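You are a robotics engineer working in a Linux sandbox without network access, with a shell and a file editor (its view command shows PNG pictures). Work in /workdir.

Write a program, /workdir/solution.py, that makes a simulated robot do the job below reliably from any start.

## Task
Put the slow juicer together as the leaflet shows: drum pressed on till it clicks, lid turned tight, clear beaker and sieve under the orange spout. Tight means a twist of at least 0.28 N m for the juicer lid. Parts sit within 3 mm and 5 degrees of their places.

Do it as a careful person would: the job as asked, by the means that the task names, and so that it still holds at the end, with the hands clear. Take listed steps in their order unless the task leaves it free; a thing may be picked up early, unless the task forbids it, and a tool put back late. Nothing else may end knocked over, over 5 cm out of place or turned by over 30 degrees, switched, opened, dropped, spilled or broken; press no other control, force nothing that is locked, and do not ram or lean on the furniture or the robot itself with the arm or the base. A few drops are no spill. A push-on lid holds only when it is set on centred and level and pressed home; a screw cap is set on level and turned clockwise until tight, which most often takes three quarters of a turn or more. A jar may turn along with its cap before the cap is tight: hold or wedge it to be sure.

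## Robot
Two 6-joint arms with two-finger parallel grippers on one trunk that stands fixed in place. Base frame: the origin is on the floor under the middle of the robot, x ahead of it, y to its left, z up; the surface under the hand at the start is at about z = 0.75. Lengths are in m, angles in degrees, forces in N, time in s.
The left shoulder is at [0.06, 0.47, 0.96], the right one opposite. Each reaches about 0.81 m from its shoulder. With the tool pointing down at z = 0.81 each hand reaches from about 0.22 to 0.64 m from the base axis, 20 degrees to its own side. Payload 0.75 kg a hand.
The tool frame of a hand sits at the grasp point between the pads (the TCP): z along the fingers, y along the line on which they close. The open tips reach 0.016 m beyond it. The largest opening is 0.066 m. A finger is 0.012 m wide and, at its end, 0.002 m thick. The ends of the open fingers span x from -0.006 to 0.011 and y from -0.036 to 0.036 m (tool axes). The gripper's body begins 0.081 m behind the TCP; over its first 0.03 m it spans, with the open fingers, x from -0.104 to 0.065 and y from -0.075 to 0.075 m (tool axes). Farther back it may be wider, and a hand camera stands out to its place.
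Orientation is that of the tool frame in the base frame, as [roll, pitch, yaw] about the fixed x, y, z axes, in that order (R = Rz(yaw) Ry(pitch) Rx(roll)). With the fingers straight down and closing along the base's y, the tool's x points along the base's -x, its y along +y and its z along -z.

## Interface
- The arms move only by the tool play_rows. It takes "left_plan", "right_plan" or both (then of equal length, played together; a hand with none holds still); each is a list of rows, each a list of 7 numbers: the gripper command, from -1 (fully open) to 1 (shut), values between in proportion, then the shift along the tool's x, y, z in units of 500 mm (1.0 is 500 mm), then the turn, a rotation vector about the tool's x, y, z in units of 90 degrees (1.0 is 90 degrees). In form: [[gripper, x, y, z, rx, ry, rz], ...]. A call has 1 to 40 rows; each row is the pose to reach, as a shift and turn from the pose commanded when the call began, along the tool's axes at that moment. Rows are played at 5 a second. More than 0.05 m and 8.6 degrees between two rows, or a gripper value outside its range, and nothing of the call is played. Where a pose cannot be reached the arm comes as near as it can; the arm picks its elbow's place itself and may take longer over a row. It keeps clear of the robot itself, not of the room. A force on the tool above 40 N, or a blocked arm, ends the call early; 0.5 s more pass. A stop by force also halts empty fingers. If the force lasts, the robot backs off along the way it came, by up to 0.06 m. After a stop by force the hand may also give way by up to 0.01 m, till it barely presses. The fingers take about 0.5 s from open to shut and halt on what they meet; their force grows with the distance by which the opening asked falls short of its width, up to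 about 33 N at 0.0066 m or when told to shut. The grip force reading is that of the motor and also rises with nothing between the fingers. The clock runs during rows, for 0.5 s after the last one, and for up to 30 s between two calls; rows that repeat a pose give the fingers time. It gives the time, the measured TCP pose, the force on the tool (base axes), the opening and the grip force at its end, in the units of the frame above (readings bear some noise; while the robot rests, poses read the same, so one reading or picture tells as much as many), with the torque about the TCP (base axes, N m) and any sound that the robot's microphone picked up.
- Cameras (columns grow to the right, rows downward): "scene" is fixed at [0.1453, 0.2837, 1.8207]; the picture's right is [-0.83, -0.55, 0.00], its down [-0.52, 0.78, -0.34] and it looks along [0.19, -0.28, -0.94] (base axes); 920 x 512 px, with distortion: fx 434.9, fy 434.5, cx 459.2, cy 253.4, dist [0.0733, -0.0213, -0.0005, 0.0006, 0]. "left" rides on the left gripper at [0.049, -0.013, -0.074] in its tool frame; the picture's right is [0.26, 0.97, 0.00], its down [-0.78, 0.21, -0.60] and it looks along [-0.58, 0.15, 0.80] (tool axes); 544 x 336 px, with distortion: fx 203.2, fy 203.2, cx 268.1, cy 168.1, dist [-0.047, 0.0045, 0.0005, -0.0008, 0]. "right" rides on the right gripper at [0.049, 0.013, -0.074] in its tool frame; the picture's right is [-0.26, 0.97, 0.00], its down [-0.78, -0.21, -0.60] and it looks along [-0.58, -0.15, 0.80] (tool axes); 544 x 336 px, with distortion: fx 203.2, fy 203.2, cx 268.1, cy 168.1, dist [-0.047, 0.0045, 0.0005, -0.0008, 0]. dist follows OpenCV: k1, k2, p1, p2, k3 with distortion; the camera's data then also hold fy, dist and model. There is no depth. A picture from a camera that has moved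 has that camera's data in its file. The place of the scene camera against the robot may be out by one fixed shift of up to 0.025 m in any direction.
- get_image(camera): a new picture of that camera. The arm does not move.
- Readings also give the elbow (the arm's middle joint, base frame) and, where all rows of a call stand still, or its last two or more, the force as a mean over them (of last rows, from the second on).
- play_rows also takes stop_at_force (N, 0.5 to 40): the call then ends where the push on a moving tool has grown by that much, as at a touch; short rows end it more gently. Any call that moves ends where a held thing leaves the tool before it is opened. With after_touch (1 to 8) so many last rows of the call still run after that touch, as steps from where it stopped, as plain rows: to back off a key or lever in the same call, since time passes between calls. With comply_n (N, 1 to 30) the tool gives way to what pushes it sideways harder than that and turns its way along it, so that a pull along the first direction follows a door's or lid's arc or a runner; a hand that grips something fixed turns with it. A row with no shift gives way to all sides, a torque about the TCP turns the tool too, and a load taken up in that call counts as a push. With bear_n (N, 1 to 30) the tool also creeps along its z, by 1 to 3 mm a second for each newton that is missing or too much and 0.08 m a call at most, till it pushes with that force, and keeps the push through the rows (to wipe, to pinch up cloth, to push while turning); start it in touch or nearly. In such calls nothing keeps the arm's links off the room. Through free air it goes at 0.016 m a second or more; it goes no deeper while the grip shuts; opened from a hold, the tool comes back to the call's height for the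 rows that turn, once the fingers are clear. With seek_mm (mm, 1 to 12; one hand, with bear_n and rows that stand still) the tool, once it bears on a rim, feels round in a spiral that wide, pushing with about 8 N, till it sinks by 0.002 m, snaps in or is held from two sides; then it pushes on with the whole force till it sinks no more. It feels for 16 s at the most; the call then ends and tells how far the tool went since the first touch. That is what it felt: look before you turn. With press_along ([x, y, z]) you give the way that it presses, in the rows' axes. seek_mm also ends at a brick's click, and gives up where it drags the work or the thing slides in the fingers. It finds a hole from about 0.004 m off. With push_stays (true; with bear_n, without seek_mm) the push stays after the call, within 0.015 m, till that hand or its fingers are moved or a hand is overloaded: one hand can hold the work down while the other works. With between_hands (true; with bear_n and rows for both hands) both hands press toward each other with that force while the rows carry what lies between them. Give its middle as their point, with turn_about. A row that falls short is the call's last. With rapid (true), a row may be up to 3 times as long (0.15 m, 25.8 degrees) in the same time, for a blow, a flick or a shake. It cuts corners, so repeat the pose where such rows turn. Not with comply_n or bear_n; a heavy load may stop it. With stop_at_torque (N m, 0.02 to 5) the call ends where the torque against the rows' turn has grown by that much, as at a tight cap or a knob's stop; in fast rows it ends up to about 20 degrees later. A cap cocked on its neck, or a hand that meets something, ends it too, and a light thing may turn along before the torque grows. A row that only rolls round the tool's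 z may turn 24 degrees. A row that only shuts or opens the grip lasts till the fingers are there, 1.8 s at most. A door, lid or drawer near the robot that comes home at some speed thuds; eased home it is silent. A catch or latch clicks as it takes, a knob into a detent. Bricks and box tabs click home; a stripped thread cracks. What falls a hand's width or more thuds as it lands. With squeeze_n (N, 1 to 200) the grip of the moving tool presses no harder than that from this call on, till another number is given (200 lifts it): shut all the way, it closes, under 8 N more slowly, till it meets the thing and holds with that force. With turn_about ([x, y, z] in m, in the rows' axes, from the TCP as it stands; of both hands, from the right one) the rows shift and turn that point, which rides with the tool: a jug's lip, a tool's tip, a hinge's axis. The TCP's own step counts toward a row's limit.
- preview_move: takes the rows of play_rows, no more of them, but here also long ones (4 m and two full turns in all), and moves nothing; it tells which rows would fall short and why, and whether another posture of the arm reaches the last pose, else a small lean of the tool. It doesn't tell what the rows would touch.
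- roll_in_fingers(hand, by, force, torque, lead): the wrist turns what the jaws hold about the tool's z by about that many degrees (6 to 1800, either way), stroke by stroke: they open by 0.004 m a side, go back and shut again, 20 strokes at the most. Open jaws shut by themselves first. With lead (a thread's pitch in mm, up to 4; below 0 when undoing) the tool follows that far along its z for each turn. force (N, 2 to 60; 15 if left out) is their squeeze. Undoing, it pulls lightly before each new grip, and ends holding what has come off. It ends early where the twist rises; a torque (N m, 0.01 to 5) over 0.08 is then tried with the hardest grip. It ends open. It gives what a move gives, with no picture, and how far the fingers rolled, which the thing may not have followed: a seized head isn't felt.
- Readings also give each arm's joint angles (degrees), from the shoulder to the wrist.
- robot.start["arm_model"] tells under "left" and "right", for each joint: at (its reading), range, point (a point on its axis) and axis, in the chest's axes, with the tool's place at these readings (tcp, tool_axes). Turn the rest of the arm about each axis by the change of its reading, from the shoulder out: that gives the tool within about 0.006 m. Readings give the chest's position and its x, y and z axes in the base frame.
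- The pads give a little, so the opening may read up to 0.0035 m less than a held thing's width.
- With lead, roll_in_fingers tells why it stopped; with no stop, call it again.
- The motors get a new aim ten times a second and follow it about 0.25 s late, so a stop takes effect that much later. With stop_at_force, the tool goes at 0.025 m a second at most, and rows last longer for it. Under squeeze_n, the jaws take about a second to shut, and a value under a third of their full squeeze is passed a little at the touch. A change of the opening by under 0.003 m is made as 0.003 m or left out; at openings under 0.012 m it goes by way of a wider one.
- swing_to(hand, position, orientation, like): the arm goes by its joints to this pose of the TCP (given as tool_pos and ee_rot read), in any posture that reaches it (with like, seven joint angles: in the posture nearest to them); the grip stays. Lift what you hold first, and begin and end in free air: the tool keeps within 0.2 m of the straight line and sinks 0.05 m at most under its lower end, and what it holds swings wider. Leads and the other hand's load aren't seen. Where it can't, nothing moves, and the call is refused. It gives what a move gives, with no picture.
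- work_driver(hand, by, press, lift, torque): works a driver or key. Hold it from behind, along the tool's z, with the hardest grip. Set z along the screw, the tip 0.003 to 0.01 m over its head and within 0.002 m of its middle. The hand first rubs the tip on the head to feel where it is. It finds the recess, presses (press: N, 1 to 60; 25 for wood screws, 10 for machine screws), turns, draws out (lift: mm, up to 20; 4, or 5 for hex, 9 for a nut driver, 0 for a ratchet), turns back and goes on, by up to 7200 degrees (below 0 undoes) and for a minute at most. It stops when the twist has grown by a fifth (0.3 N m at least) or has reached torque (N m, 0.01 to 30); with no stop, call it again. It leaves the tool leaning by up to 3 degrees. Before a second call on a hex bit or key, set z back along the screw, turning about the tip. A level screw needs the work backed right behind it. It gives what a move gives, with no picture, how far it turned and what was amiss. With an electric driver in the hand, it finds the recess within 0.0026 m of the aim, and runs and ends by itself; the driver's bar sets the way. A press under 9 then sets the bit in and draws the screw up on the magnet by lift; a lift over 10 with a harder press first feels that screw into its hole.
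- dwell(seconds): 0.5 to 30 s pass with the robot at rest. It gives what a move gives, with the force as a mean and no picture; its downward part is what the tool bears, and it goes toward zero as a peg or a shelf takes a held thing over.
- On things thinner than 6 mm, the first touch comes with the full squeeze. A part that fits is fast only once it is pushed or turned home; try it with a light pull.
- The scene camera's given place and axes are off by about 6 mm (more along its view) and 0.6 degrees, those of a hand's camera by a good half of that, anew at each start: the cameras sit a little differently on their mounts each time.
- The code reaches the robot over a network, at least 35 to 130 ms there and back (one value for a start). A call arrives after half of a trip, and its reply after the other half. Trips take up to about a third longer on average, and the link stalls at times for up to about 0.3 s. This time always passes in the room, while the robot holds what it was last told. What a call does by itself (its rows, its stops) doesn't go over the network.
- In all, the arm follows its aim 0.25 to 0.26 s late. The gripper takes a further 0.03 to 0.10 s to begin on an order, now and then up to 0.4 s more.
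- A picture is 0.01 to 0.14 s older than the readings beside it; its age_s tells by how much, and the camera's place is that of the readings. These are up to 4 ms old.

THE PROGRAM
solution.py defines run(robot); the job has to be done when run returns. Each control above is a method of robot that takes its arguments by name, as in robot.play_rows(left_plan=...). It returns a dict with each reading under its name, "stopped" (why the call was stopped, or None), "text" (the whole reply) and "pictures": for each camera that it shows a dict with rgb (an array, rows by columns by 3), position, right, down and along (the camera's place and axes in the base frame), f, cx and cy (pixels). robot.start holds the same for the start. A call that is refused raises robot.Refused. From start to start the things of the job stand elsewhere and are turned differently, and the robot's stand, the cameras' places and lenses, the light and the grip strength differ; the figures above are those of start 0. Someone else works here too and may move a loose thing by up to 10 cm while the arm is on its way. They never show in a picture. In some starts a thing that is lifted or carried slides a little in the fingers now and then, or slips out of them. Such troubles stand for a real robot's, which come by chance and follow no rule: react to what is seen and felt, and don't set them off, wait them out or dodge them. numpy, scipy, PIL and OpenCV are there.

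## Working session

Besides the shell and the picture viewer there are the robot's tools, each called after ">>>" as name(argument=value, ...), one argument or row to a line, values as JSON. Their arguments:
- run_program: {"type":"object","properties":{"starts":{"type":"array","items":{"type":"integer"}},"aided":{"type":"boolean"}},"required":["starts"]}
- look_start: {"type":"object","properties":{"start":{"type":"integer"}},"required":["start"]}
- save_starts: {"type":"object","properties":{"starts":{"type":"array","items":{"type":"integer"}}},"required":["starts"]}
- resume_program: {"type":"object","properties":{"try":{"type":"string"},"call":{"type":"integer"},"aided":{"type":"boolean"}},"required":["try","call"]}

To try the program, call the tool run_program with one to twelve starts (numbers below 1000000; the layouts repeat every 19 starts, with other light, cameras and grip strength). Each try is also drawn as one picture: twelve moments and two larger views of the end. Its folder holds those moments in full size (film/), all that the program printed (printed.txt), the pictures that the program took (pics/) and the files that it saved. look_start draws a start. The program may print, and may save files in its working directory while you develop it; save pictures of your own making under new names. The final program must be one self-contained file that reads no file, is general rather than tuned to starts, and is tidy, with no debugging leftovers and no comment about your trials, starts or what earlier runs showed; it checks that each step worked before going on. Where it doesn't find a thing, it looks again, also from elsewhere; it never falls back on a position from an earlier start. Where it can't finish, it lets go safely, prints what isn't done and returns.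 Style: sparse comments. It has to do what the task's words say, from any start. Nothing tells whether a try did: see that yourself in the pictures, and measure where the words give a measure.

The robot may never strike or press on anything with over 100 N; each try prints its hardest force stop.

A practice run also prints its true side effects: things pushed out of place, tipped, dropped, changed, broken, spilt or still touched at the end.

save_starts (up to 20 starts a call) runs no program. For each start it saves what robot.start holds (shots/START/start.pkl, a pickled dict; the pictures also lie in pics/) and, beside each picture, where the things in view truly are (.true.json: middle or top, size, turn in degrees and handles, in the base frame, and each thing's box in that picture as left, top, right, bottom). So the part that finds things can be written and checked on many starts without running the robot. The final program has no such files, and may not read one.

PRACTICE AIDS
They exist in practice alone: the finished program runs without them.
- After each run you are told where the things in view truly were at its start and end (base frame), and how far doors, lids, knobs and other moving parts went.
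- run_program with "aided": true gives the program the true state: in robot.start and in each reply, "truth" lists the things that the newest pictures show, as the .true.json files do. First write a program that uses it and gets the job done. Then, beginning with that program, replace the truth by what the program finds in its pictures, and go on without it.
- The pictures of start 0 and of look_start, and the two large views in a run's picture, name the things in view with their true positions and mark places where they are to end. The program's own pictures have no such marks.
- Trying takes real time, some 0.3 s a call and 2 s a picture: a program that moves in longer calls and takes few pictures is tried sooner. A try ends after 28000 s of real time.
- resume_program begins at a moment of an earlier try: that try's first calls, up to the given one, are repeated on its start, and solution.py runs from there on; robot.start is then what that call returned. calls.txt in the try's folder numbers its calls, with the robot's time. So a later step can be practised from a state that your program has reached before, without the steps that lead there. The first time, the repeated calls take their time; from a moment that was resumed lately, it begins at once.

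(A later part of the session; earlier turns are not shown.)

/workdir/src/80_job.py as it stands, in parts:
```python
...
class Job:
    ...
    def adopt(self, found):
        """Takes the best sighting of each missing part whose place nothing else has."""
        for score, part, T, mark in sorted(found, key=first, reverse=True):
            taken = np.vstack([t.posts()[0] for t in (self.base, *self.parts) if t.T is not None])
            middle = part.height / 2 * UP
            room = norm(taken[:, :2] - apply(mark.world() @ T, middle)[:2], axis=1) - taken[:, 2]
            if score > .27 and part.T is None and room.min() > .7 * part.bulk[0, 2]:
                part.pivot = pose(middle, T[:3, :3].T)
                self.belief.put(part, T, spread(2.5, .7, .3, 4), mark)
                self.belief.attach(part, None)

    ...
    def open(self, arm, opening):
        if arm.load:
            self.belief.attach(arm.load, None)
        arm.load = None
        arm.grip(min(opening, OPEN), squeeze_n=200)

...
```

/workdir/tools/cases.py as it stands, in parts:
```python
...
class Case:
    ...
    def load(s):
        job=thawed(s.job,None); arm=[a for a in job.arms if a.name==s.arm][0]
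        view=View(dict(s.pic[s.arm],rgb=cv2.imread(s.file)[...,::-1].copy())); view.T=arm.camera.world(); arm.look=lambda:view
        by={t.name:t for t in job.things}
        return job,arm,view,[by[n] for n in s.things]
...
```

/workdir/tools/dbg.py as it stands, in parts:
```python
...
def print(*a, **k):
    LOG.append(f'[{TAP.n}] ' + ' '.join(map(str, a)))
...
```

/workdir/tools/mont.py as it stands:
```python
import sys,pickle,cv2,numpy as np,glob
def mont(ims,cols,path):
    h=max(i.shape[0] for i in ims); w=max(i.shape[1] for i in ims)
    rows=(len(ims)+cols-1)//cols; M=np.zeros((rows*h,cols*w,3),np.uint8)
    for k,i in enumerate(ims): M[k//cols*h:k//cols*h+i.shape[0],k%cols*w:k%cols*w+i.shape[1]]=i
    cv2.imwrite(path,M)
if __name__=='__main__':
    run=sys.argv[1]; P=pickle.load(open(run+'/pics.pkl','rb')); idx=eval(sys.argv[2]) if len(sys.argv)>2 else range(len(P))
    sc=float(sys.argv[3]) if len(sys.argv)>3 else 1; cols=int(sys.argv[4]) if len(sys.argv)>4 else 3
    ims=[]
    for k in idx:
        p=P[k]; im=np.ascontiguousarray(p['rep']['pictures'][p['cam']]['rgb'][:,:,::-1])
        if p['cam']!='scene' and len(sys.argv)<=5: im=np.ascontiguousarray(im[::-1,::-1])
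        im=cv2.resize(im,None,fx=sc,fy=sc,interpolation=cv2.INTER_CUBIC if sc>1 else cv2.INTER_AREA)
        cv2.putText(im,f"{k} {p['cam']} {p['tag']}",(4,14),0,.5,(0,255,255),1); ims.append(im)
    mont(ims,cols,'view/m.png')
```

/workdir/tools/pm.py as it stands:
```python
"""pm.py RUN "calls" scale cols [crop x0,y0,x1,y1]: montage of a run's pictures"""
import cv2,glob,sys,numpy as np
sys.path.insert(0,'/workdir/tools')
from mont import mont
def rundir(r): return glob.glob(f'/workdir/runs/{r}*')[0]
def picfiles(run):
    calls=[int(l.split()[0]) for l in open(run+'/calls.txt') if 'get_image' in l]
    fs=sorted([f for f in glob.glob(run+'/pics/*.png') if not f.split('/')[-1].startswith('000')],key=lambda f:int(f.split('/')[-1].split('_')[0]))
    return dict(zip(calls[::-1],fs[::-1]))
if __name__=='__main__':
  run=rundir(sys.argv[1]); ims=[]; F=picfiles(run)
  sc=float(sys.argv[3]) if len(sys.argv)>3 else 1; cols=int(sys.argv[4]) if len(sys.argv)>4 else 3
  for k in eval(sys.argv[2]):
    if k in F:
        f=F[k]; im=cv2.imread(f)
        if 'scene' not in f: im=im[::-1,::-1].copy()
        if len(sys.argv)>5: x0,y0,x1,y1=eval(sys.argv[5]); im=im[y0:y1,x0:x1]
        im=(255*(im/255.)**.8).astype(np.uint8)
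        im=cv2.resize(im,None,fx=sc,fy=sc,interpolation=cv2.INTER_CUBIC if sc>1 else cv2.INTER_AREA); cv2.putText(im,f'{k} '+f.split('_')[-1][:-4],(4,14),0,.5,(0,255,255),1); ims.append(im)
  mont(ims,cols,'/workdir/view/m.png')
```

```bash
cd /workdir; cut -c1-170 runs/043_start73/log.txt | head -70; python3 tools/pm.py 043 "range(295,325)" .8 4
```

```text
[288] == [288] before strainer  cpu 0
[289]      move r 7 by [-39.9, -64.4, -59.2] miss [-0.2, -0.4, -0.7] F [0.2, -0.1, -0.3] w 66.0 
[290]    fit right  0.67 d0.5
[291]      move r 6 by [-48.6, -36.8, -51.2] miss [0.3, -0.5, -0.6] F [0.7, 0.0, -1.1] w 66.0 
[292]    fit right  0.62 d0.9
[293]      move r 13 by [6.2, 24.6, -5.6] miss [-0.6, 0.3, -0.2] F [-1.7, 0.1, 0.7] w 66.0 
[294]    fit right  0.61 d0.4
[294]   survey: missing [] strai 0.67 0.28 0.23
[294]   SOUGHT strainer [297.4, -476.1, 776.0] 79 true ([0.324, -0.399, 0.781], [0.736, 0.827], 128.0, 80)
[294]   choose strainer left [inf, 59.0, 1.0, 0.0, 0.0]
[294]   choose strainer right [8.0, 34.0, 1.0, 0.0, 0.0]
[295]      move r 31 by [39.2, 38.3, -65.1] miss [0.8, 0.9, 0.6] F [-1.6, -0.7, -0.4] w 66.0 
[296]    fit strain 0.43 d10.3
[296]    fit strain 0.42 d11.4
[296] Strainer: it is not where it was.
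[297]      move r 10 by [4.9, 15.9, 54.9] miss [0.4, 0.7, -0.7] F [1.1, 0.9, -1.3] w 66.0 
[297]   recovered
[298]      move r 22 by [-96.7, -101.9, 68.6] miss [1.2, 1.0, 0.0] F [3.3, 1.6, 0.2] w 66.0 
[299]    fit right  0.71 d1.1
[300]      move r 7 by [-44.2, -25.7, -52.1] miss [0.3, -0.4, -0.3] F [-1.3, -1.2, -1.1] w 66.0 
[301]    fit right  0.64 d1.4
[302]      move r 15 by [-6.3, 16.8, -5.6] miss [-0.5, 0.3, -0.6] F [1.0, 1.3, -1.0] w 66.0 
[303]    fit right  0.66 d0.8
[303]   survey: missing ['strainer'] strai 0.59 0.25 0.22
[304]      move r 10 by [40.6, -4.0, 169.6] miss [-0.6, -0.3, -0.3] F [0.9, 0.3, 0.0] w 66.0 
[305]      move l 12 by [54.7, -308.2, -105.8] miss [1.2, -0.7, 0.7] F [0.6, -1.2, -0.1] w 66.0 
[306]    fit left t 0.76 d0.9
[307]      move l 6 by [-49.9, 78.5, -54.0] miss [0.2, -1.9, 0.9] F [0.1, -1.3, 0.4] w 66.0 
[308]    fit left t 0.77 d0.8
[309]      move l 12 by [51.4, -51.0, -7.6] miss [-0.8, 0.1, -0.8] F [-2.7, 1.2, -1.5] w 66.0 
[310]    fit left t 0.73 d0.4
[310]   survey: missing ['strainer'] strai 0.26 0.18 0.16
[311]      move l 13 by [-2.3, 151.3, 60.9] miss [0.1, 0.3, 0.3] F [-3.2, 1.9, -1.5] w 66.0 
[312]    fit left t 0.72 d0.8
[313]      move l 6 by [-55.5, 50.0, -53.6] miss [0.9, -0.6, 0.8] F [0.3, -0.2, 0.4] w 66.0 
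[314]    fit left t 0.78 d0.9
[315]      move l 13 by [32.1, -27.8, -7.8] miss [1.0, -0.5, 0.2] F [2.5, -0.5, 0.6] w 66.0 
[316]    fit left t 0.71 d1.5
[316]   survey: missing ['strainer'] strai 0.16 0.16 0.15
[317]      move l 14 by [-31.1, 111.5, 163.6] miss [0.4, 1.4, 0.2] F [1.6, -0.3, 1.2] w 66.0 
[318]      move r 5 by [51.2, -2.2, -110.8] miss [0.3, 0.7, -0.1] F [-1.8, 0.6, -1.4] w 66.0 
[319]    fit right  0.65 d0.5
[320]      move r 7 by [-43.1, -24.2, -51.8] miss [-0.2, -0.2, -0.5] F [2.2, 0.0, 0.1] w 66.0 
[321]    fit right  0.67 d1.0
[322]      move r 14 by [-11.6, 19.7, -5.4] miss [-1.3, 0.2, -0.5] F [-2.3, 1.1, -0.3] w 66.0 
[323]    fit right  0.69 d0.4
[323]   survey: missing [] strai 0.59 0.28 0.27
[323]   SOUGHT strainer [299.4, -477.7, 776.0] 79 true ([0.324, -0.399, 0.781], [0.736, 0.827], 128.0, 80)
[323]   choose strainer left [inf, 59.0, 1.0, 0.0, 0.0]
[323]   choose strainer right [9.0, 34.0, 1.0, 0.0, 0.0]
[324]      move r 29 by [107.2, 101.5, -65.5] miss [0.9, 1.0, 0.7] F [1.5, 0.8, -1.0] w 66.0 
[325]    fit strain 0.43 d12.5
[325]    fit strain 0.44 d9.1
[325] Strainer: it is not where it was.
[326]      move r 10 by [4.8, 16.0, 54.9] miss [-0.5, 0.5, -0.0] F [-0.9, -0.7, -1.1] w 66.0 
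[326]   recovered
[327]      move r 22 by [-95.3, -101.9, 68.1] miss [0.9, -0.3, 0.4] F [1.7, -0.1, -0.4] w 66.0 
[328]    fit right  0.71 d0.7
[329]      move r 7 by [-43.8, -24.3, -52.5] miss [-0.3, -0.7, -0.4] F [-1.3, -1.2, -0.2] w 66.0 
[330]    fit right  0.66 d0.8
[331]      move r 15 by [-6.8, 17.1, -5.6] miss [-1.0, -0.5, -0.7] F [2.0, -0.3, -0.4] w 66.0 
[332]    fit right  0.67 d0.4
[332]   survey: missing ['strainer'] strai 0.61 0.22 0.21
[333]      move r 10 by [39.7, -1.9, 170.0] miss [-0.4, 0.3, 0.2] F [1.8, 0.0, 0.2] w 66.0 
[334]      move l 12 by [52.7, -310.9, -104.0] miss [0.9, -0.1, -0.2] F [0.6, -1.2, -0.8] w 66.0 
[335]    fit left t 0.75 d1.1
[336]      move l 6 by [-49.7, 78.0, -53.0] miss [0.1, -0.4, 0.1] F [2.4, -2.7, 0.6] w 66.0 
[337]    fit left t 0.77 d0.6
[338]      move l 12 by [51.5, -52.5, -6.6] miss [-0.7, 0.3, -0.7] F [-1.3, 1.3, -1.9] w 66.0 
[339]    fit left t 0.73 d0.4
```

View /workdir/view/m.png

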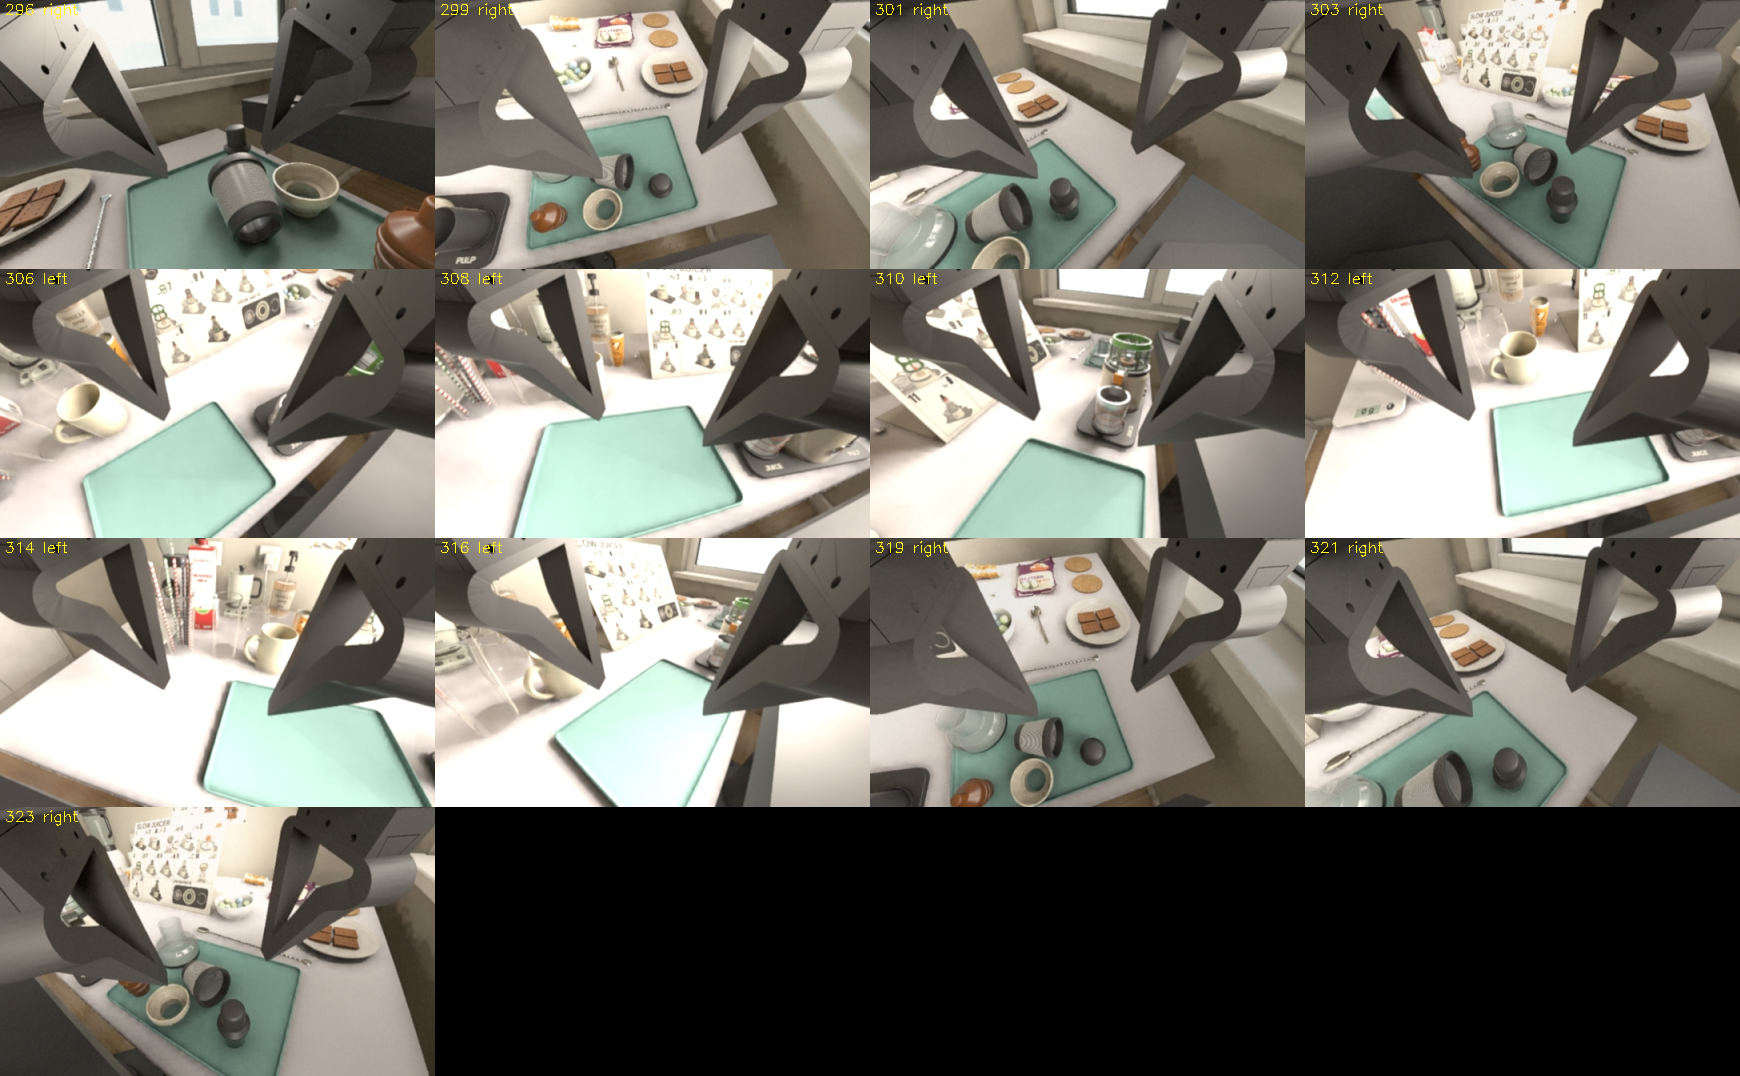

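```bash
cd /workdir; grep -E "^\[(39[5-9]|40[0-4])\]" runs/043_start73/log.txt | cut -c1-420; python3 - <<'E'
import pickle,numpy as np
np.set_printoptions(precision=1,suppress=True,linewidth=200)
s,f,calls,log=pickle.load(open('runs/043_start73/tape.pkl','rb'))
for e in log:
    if e[0]=='move' and e[1] in(400,402): print(e[1],e[3],'\n',e[4][[0,len(e[4])//2,-1]],'\n',e[5])
E
```

```text
[395]    fit right  0.66 d0.6
[396]      move r 7 by [-43.1, -23.2, -52.3] miss [0.2, -0.5, 0.9] F [0.0, 0.2, -0.4] w 66.0 
[397]    fit right  0.67 d0.9
[398]      move r 14 by [-11.9, 19.8, -6.7] miss [-1.3, 0.5, -0.0] F [-1.9, 2.6, -1.1] w 66.0 
[399]    fit right  0.67 d0.4
[399]   survey: missing [] strai 0.52 0.30 0.25
[399]   SOUGHT strainer [239.3, -355.4, 776.0] 79 true ([0.324, -0.399, 0.781], [0.736, 0.827], 128.0, 80)
[399]   choose strainer left [inf, 59.0, 1.0, 0.0, 0.0]
[399]   choose strainer right [1.5, -44.0, -1.0, 0.0, 0.0]
[400]    call 400 says None | right hand out of reach, approached as far as the arm can: row 9 (row 9: the arm would meet the robot's body; short by 0.006 m and 4.0 degrees)
[400]      move r 28 by [-136.7, 157.6, -79.0] miss [84.9, -92.1, 30.4] F [1.1, -1.4, 1.0] w 66.0 
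[400] Strainer: the right arm was held up.
[401]      move r 10 by [3.3, 1.3, 59.6] miss [-2.6, 0.3, -1.1] F [-2.2, -0.8, -0.8] w 66.0 
[401]   recovered
[401]   choose strainer left [inf, 59.0, 1.0, 0.0, 0.0]
[401]   choose strainer right [1.5, -44.0, -1.0, 0.0, 0.0]
[402]    call 402 says None | right hand out of reach, approached as far as the arm can: row 6 (row 6: the arm would meet the robot's body; short by 0.008 m and 6.0 degrees)
[402]      move r 21 by [-85.7, 90.6, -88.8] miss [65.4, -72.6, 56.7] F [0.5, -0.1, 3.2] w 66.0 
[402] Strainer: the right arm was held up.
[403]      move r 10 by [1.2, 8.7, 58.6] miss [-1.0, -0.4, -1.7] F [-0.1, -0.2, 0.1] w 66.0 
[403]   recovered
[403]   choose strainer left [inf, 59.0, 1.0, 0.0, 0.0]
[403]   choose strainer right [1.5, -44.0, -1.0, 0.0, 0.0]
[404]    call 404 says None | right hand out of reach, approached as far as the arm can: row 12 (row 12: the arm would meet the robot's body; short by 0.006 m and 4.0 degrees)
[404]      move r 17 by [-65.6, 64.3, -113.6] miss [30.2, -19.4, 28.0] F [0.4, 1.1, 2.5] w 66.0 
[404] Strainer: the right arm was held up.
400 [-18.4 -20.5 135.1  16.8  60.  -67.8] 
 [[-13.4 -19.5 135.6  14.6  60.  -66.2]
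 [ 56.7  -5.6 142.2 -17.   60.2 -43.7]
 [121.8   7.3 148.4 -46.3  60.3 -22.8]] 
 [ 22.7 -12.  138.9  -1.7  60.2 -54.7]
402 [ 23.4 -18.9 130.9  -1.7  75.6 -54.3] 
 [[ 28.1 -17.7 131.7  -3.9  74.9 -52.8]
 [ 74.9  -5.2 140.  -25.   67.6 -37.8]
 [121.8   7.3 148.3 -46.2  60.3 -22.8]] 
 [ 46.5 -12.7 135.2 -11.6  72.1 -46.8]
```

```bash
cd /workdir; sed -i 's/room.min() > .7 \* part.bulk\[0, 2\]:/room.min() > 0:/' src/80_job.py; python3 tools/build.py dbg x12 041_start73:273; sed -i 's/^STATE = (273,/STATE = (286,/' solution.py
```

```text
/workdir/runs/041_start73/state_273_before_strainer.bin
1695 lines
```

>>> resume_program(
  try="041_start73",
  call=286,
  aided=true,
)

```text
start 73: the program ran to its end; ended at 673 s after 69 calls; force stops 0; side effects: none; picture: runs/044_start73/film.png
truly, at the start (base frame, m): slow juicer base middle [0.464, -0.046, 0.813], turned -93.0 degrees; green wiper cage middle [0.382, 0.158, 0.781], turned -92.0 degrees; clear juice beaker middle [0.276, 0.367, 0.786], turned -92.0 degrees; froth sieve middle [0.273, 0.273, 0.769], turned -92.0 degrees; orange seal middle [0.27, 0.191, 0.759], turned -92.0 degrees; cone strainer middle [0.389, -0.407, 0.786], turned -89.0 degrees; black pulp beaker middle [0.391, -0.501, 0.786], turned -89.0 degrees; brown auger middle [0.268, -0.294, 0.788], turned -89.0 degrees; cream feed cone middle [0.276, -0.385, 0.771], turned -89.0 degrees; black pusher middle [0.278, -0.479, 0.79], turned -89.0 degrees; juicing drum middle [0.386, 0.315, 0.779], turned -92.0 degrees; juicer lid middle [0.38, -0.297, 0.796], turned -89.0 degrees; right juicer tray middle [0.332, -0.392, 0.756], turned -89.0 degrees; bar spoon middle [0.475, -0.41, 0.754], turned 88.0 degrees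; blue ice cream ball middle [0.563, -0.32, 0.779], turned -10.0 degrees; green ice cream ball middle [0.581, -0.288, 0.779], turned -50.0 degrees
truly, at the end (base frame, m): slow juicer base middle [0.287, -0.063, 0.813], turned -97.0 degrees; green wiper cage middle [0.288, -0.063, 0.883], turned -118.0 degrees; clear juice beaker middle [0.299, 0.03, 0.794], turned -91.0 degrees; froth sieve middle [0.299, 0.03, 0.819], turned -69.0 degrees; orange seal middle [0.288, -0.063, 0.86], turned -106.0 degrees; cone strainer middle [0.288, -0.063, 0.888], turned 8.0 degrees; black pulp beaker middle [0.275, -0.156, 0.794], turned -59.0 degrees; cream feed cone middle [0.263, -0.38, 0.771], turned -94.0 degrees; black pusher middle [0.278, -0.479, 0.79], turned -88.0 degrees; juicing drum middle [0.287, -0.062, 0.875], turned -97.0 degrees; juicer lid middle [0.377, -0.291, 0.796], turned -90.0 degrees; paper straw middle [0.495, 0.58, 0.858], turned 145.0 degrees; paper straw middle [0.502, 0.586, 0.858], turned 134.0 degrees; paper straw middle [0.522, 0.531, 0.858], turned -84.0 degrees; paper straw middle [0.535, 0.535, 0.858], turned -50.0 degrees; paper straw middle [0.542, 0.541, 0.858], turned -37.0 degrees
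[311] Strainer: it lay on its side and has been stood up.
```

```bash
cd /workdir; cut -c1-170 runs/044_start73/log.txt | sed -n 8,50p; python3 tools/pm.py 044 "range(295,325)" .7 4
```

```text
[294]   survey: missing [] strai 0.67 0.27 0.22
[294]   SOUGHT strainer [339.4, -380.1, 776.0] 79 true ([0.324, -0.399, 0.781], [0.736, 0.827], 128.0, 80)
[294]   choose strainer left [inf, 59.0, 1.0, 0.0, 0.0]
[294]   choose strainer right [2.6, 34.0, -1.0, 0.0, 0.0]
[295]      move r 7 by [9.7, -56.6, -67.4] miss [0.3, 0.2, 0.1] F [0.2, 0.6, 0.2] w 66.0 
[296]    fit strain 0.77 d1.7
[296]    fit strain 0.77 d1.6
[297]      move r 5 by [9.1, 28.6, -43.0] miss [0.6, -1.1, -0.9] F [0.6, -0.1, 0.1] w 23.9 
[298]    fit strain 0.85 d0.3
[298]    fit strain 0.85 d0.4
[299]      move r 1 by [-0.4, 2.6, -1.6] miss [1.1, -1.0, -0.3] F [1.6, -1.0, -0.9] w 23.9 
[300]      move r 1 by [-1.1, 1.0, 0.3] miss [0.0, -0.5, 0.4] F [-1.4, 1.2, -0.7] w 23.9 
[301]      move r 4 by [3.6, 11.0, -16.2] miss [-0.6, -1.2, -0.7] F [-2.4, -0.4, -0.2] w 23.9 
[302]      move r 1 by [0.5, 1.2, 0.7] miss [1.4, -0.8, 0.5] F [1.8, -0.2, -0.4] w 23.9 
[303]      move r 1 by [-1.4, 0.8, -0.5] miss [0.5, -0.6, 0.5] F [-0.1, 0.3, 0.1] w 23.9 
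[304]   held 3.6
[305]      move r 6 by [-0.3, -0.5, 24.6] miss [-1.1, 0.2, -0.8] F [-2.0, 1.7, -1.3] w 3.9 
[306]    fit strain 0.91 d1.4
[306]    fit strain 0.90 d1.2
[306]     watch strainer belief [67.4, -302.1, -53.9] 75.7 true [78.5, -327.9, -91.0] 76 yaw 197.0
[307]    fit strain 0.91 d0.3
[307]    fit strain 0.91 d0.5
[308]      move r 35 by [0.5, -68.3, 28.3] miss [0.4, 0.2, 0.0] F [-2.0, 1.8, 0.9] w 3.6 
[309]      move r 6 by [-0.3, 0.4, -26.7] miss [0.5, -0.9, 0.3] F [-0.2, 0.6, 0.0] w 3.6 
[311]      move r 6 by [5.1, -22.5, 25.6] miss [0.3, -0.1, -0.3] F [0.0, -0.2, -1.8] w 23.7 
[311] Strainer: it lay on its side and has been stood up.
[313]      move r 10 by [4.7, -19.8, 52.2] miss [-0.2, -0.8, -0.9] F [0.3, -0.6, -0.9] w 37.7 
[313]   recovered
[314]      move r 18 by [-7.1, 58.0, 84.4] miss [0.8, -0.7, 0.1] F [2.8, 0.1, 0.3] w 65.8 
[315]    fit right  0.60 d1.4
[316]      move r 6 by [-43.2, -22.3, -52.2] miss [-0.1, -0.4, -0.3] F [4.0, 0.4, 0.0] w 65.8 
[317]    fit right  0.51 d1.3
[318]      move r 14 by [-14.5, 22.7, -5.5] miss [-0.8, 0.7, 0.1] F [2.1, 1.1, -0.4] w 65.8 
[319]    fit right  0.60 d0.2
[319]   survey: missing [] strai 0.61 0.34 0.29
[319]   SOUGHT strainer [372.1, -508.3, 754.0] 0 true ([0.373, -0.494, 0.786], [0.754, 0.819], -72.0, 0)
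[319]   choose strainer left [inf, 20.0, 1.0, -130.0, -70.0]
[319]   choose strainer right [4.8, 20.0, 1.0, -20.0, 60.0]
[320]      move r 11 by [67.8, 29.0, -33.8] miss [-1.1, 0.7, -0.8] F [-1.6, -0.4, -0.7] w 65.8 
[321]    fit strain 0.88 d2.2
[321]    fit strain 0.87 d2.2
[322]      move r 5 by [18.8, -4.3, -49.8] miss [-0.6, -0.5, -1.4] F [1.3, 0.0, -1.5] w 23.4 
[323]    fit strain 0.85 d0.3
```

View /workdir/view/m.png

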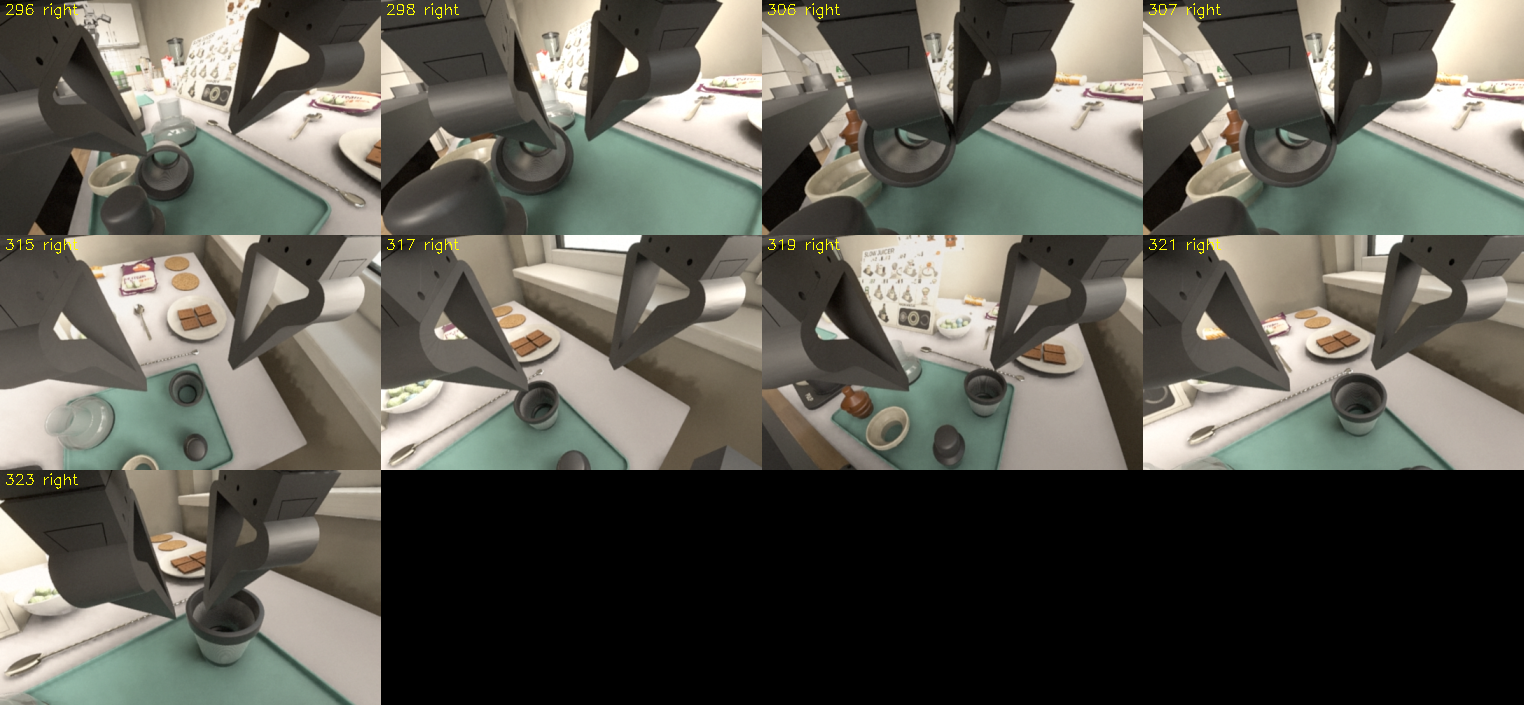

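```bash
cd /workdir; ls; wc -l src/*; ls runs | tail -20
```

```text
pics
runs
shots
solution.py
src
src_v018
src_v021
src_v037
src_v038
src_v040
start0
tools
view
   87 src/10_geometry.py
  106 src/20_shape.py
   53 src/25_parts.py
   71 src/30_view.py
  140 src/40_belief.py
  244 src/50_arm.py
   32 src/60_room.py
   84 src/70_search.py
  105 src/75_things.py
  611 src/80_job.py
 1533 total
038_start49
038_start54
038_start65
039_start53
040_start53
041_start68
041_start69
041_start70
041_start71
041_start72
041_start73
041_start74
041_start75
041_start76
041_start77
041_start78
041_start79
042_start73
043_start73
044_start73
```

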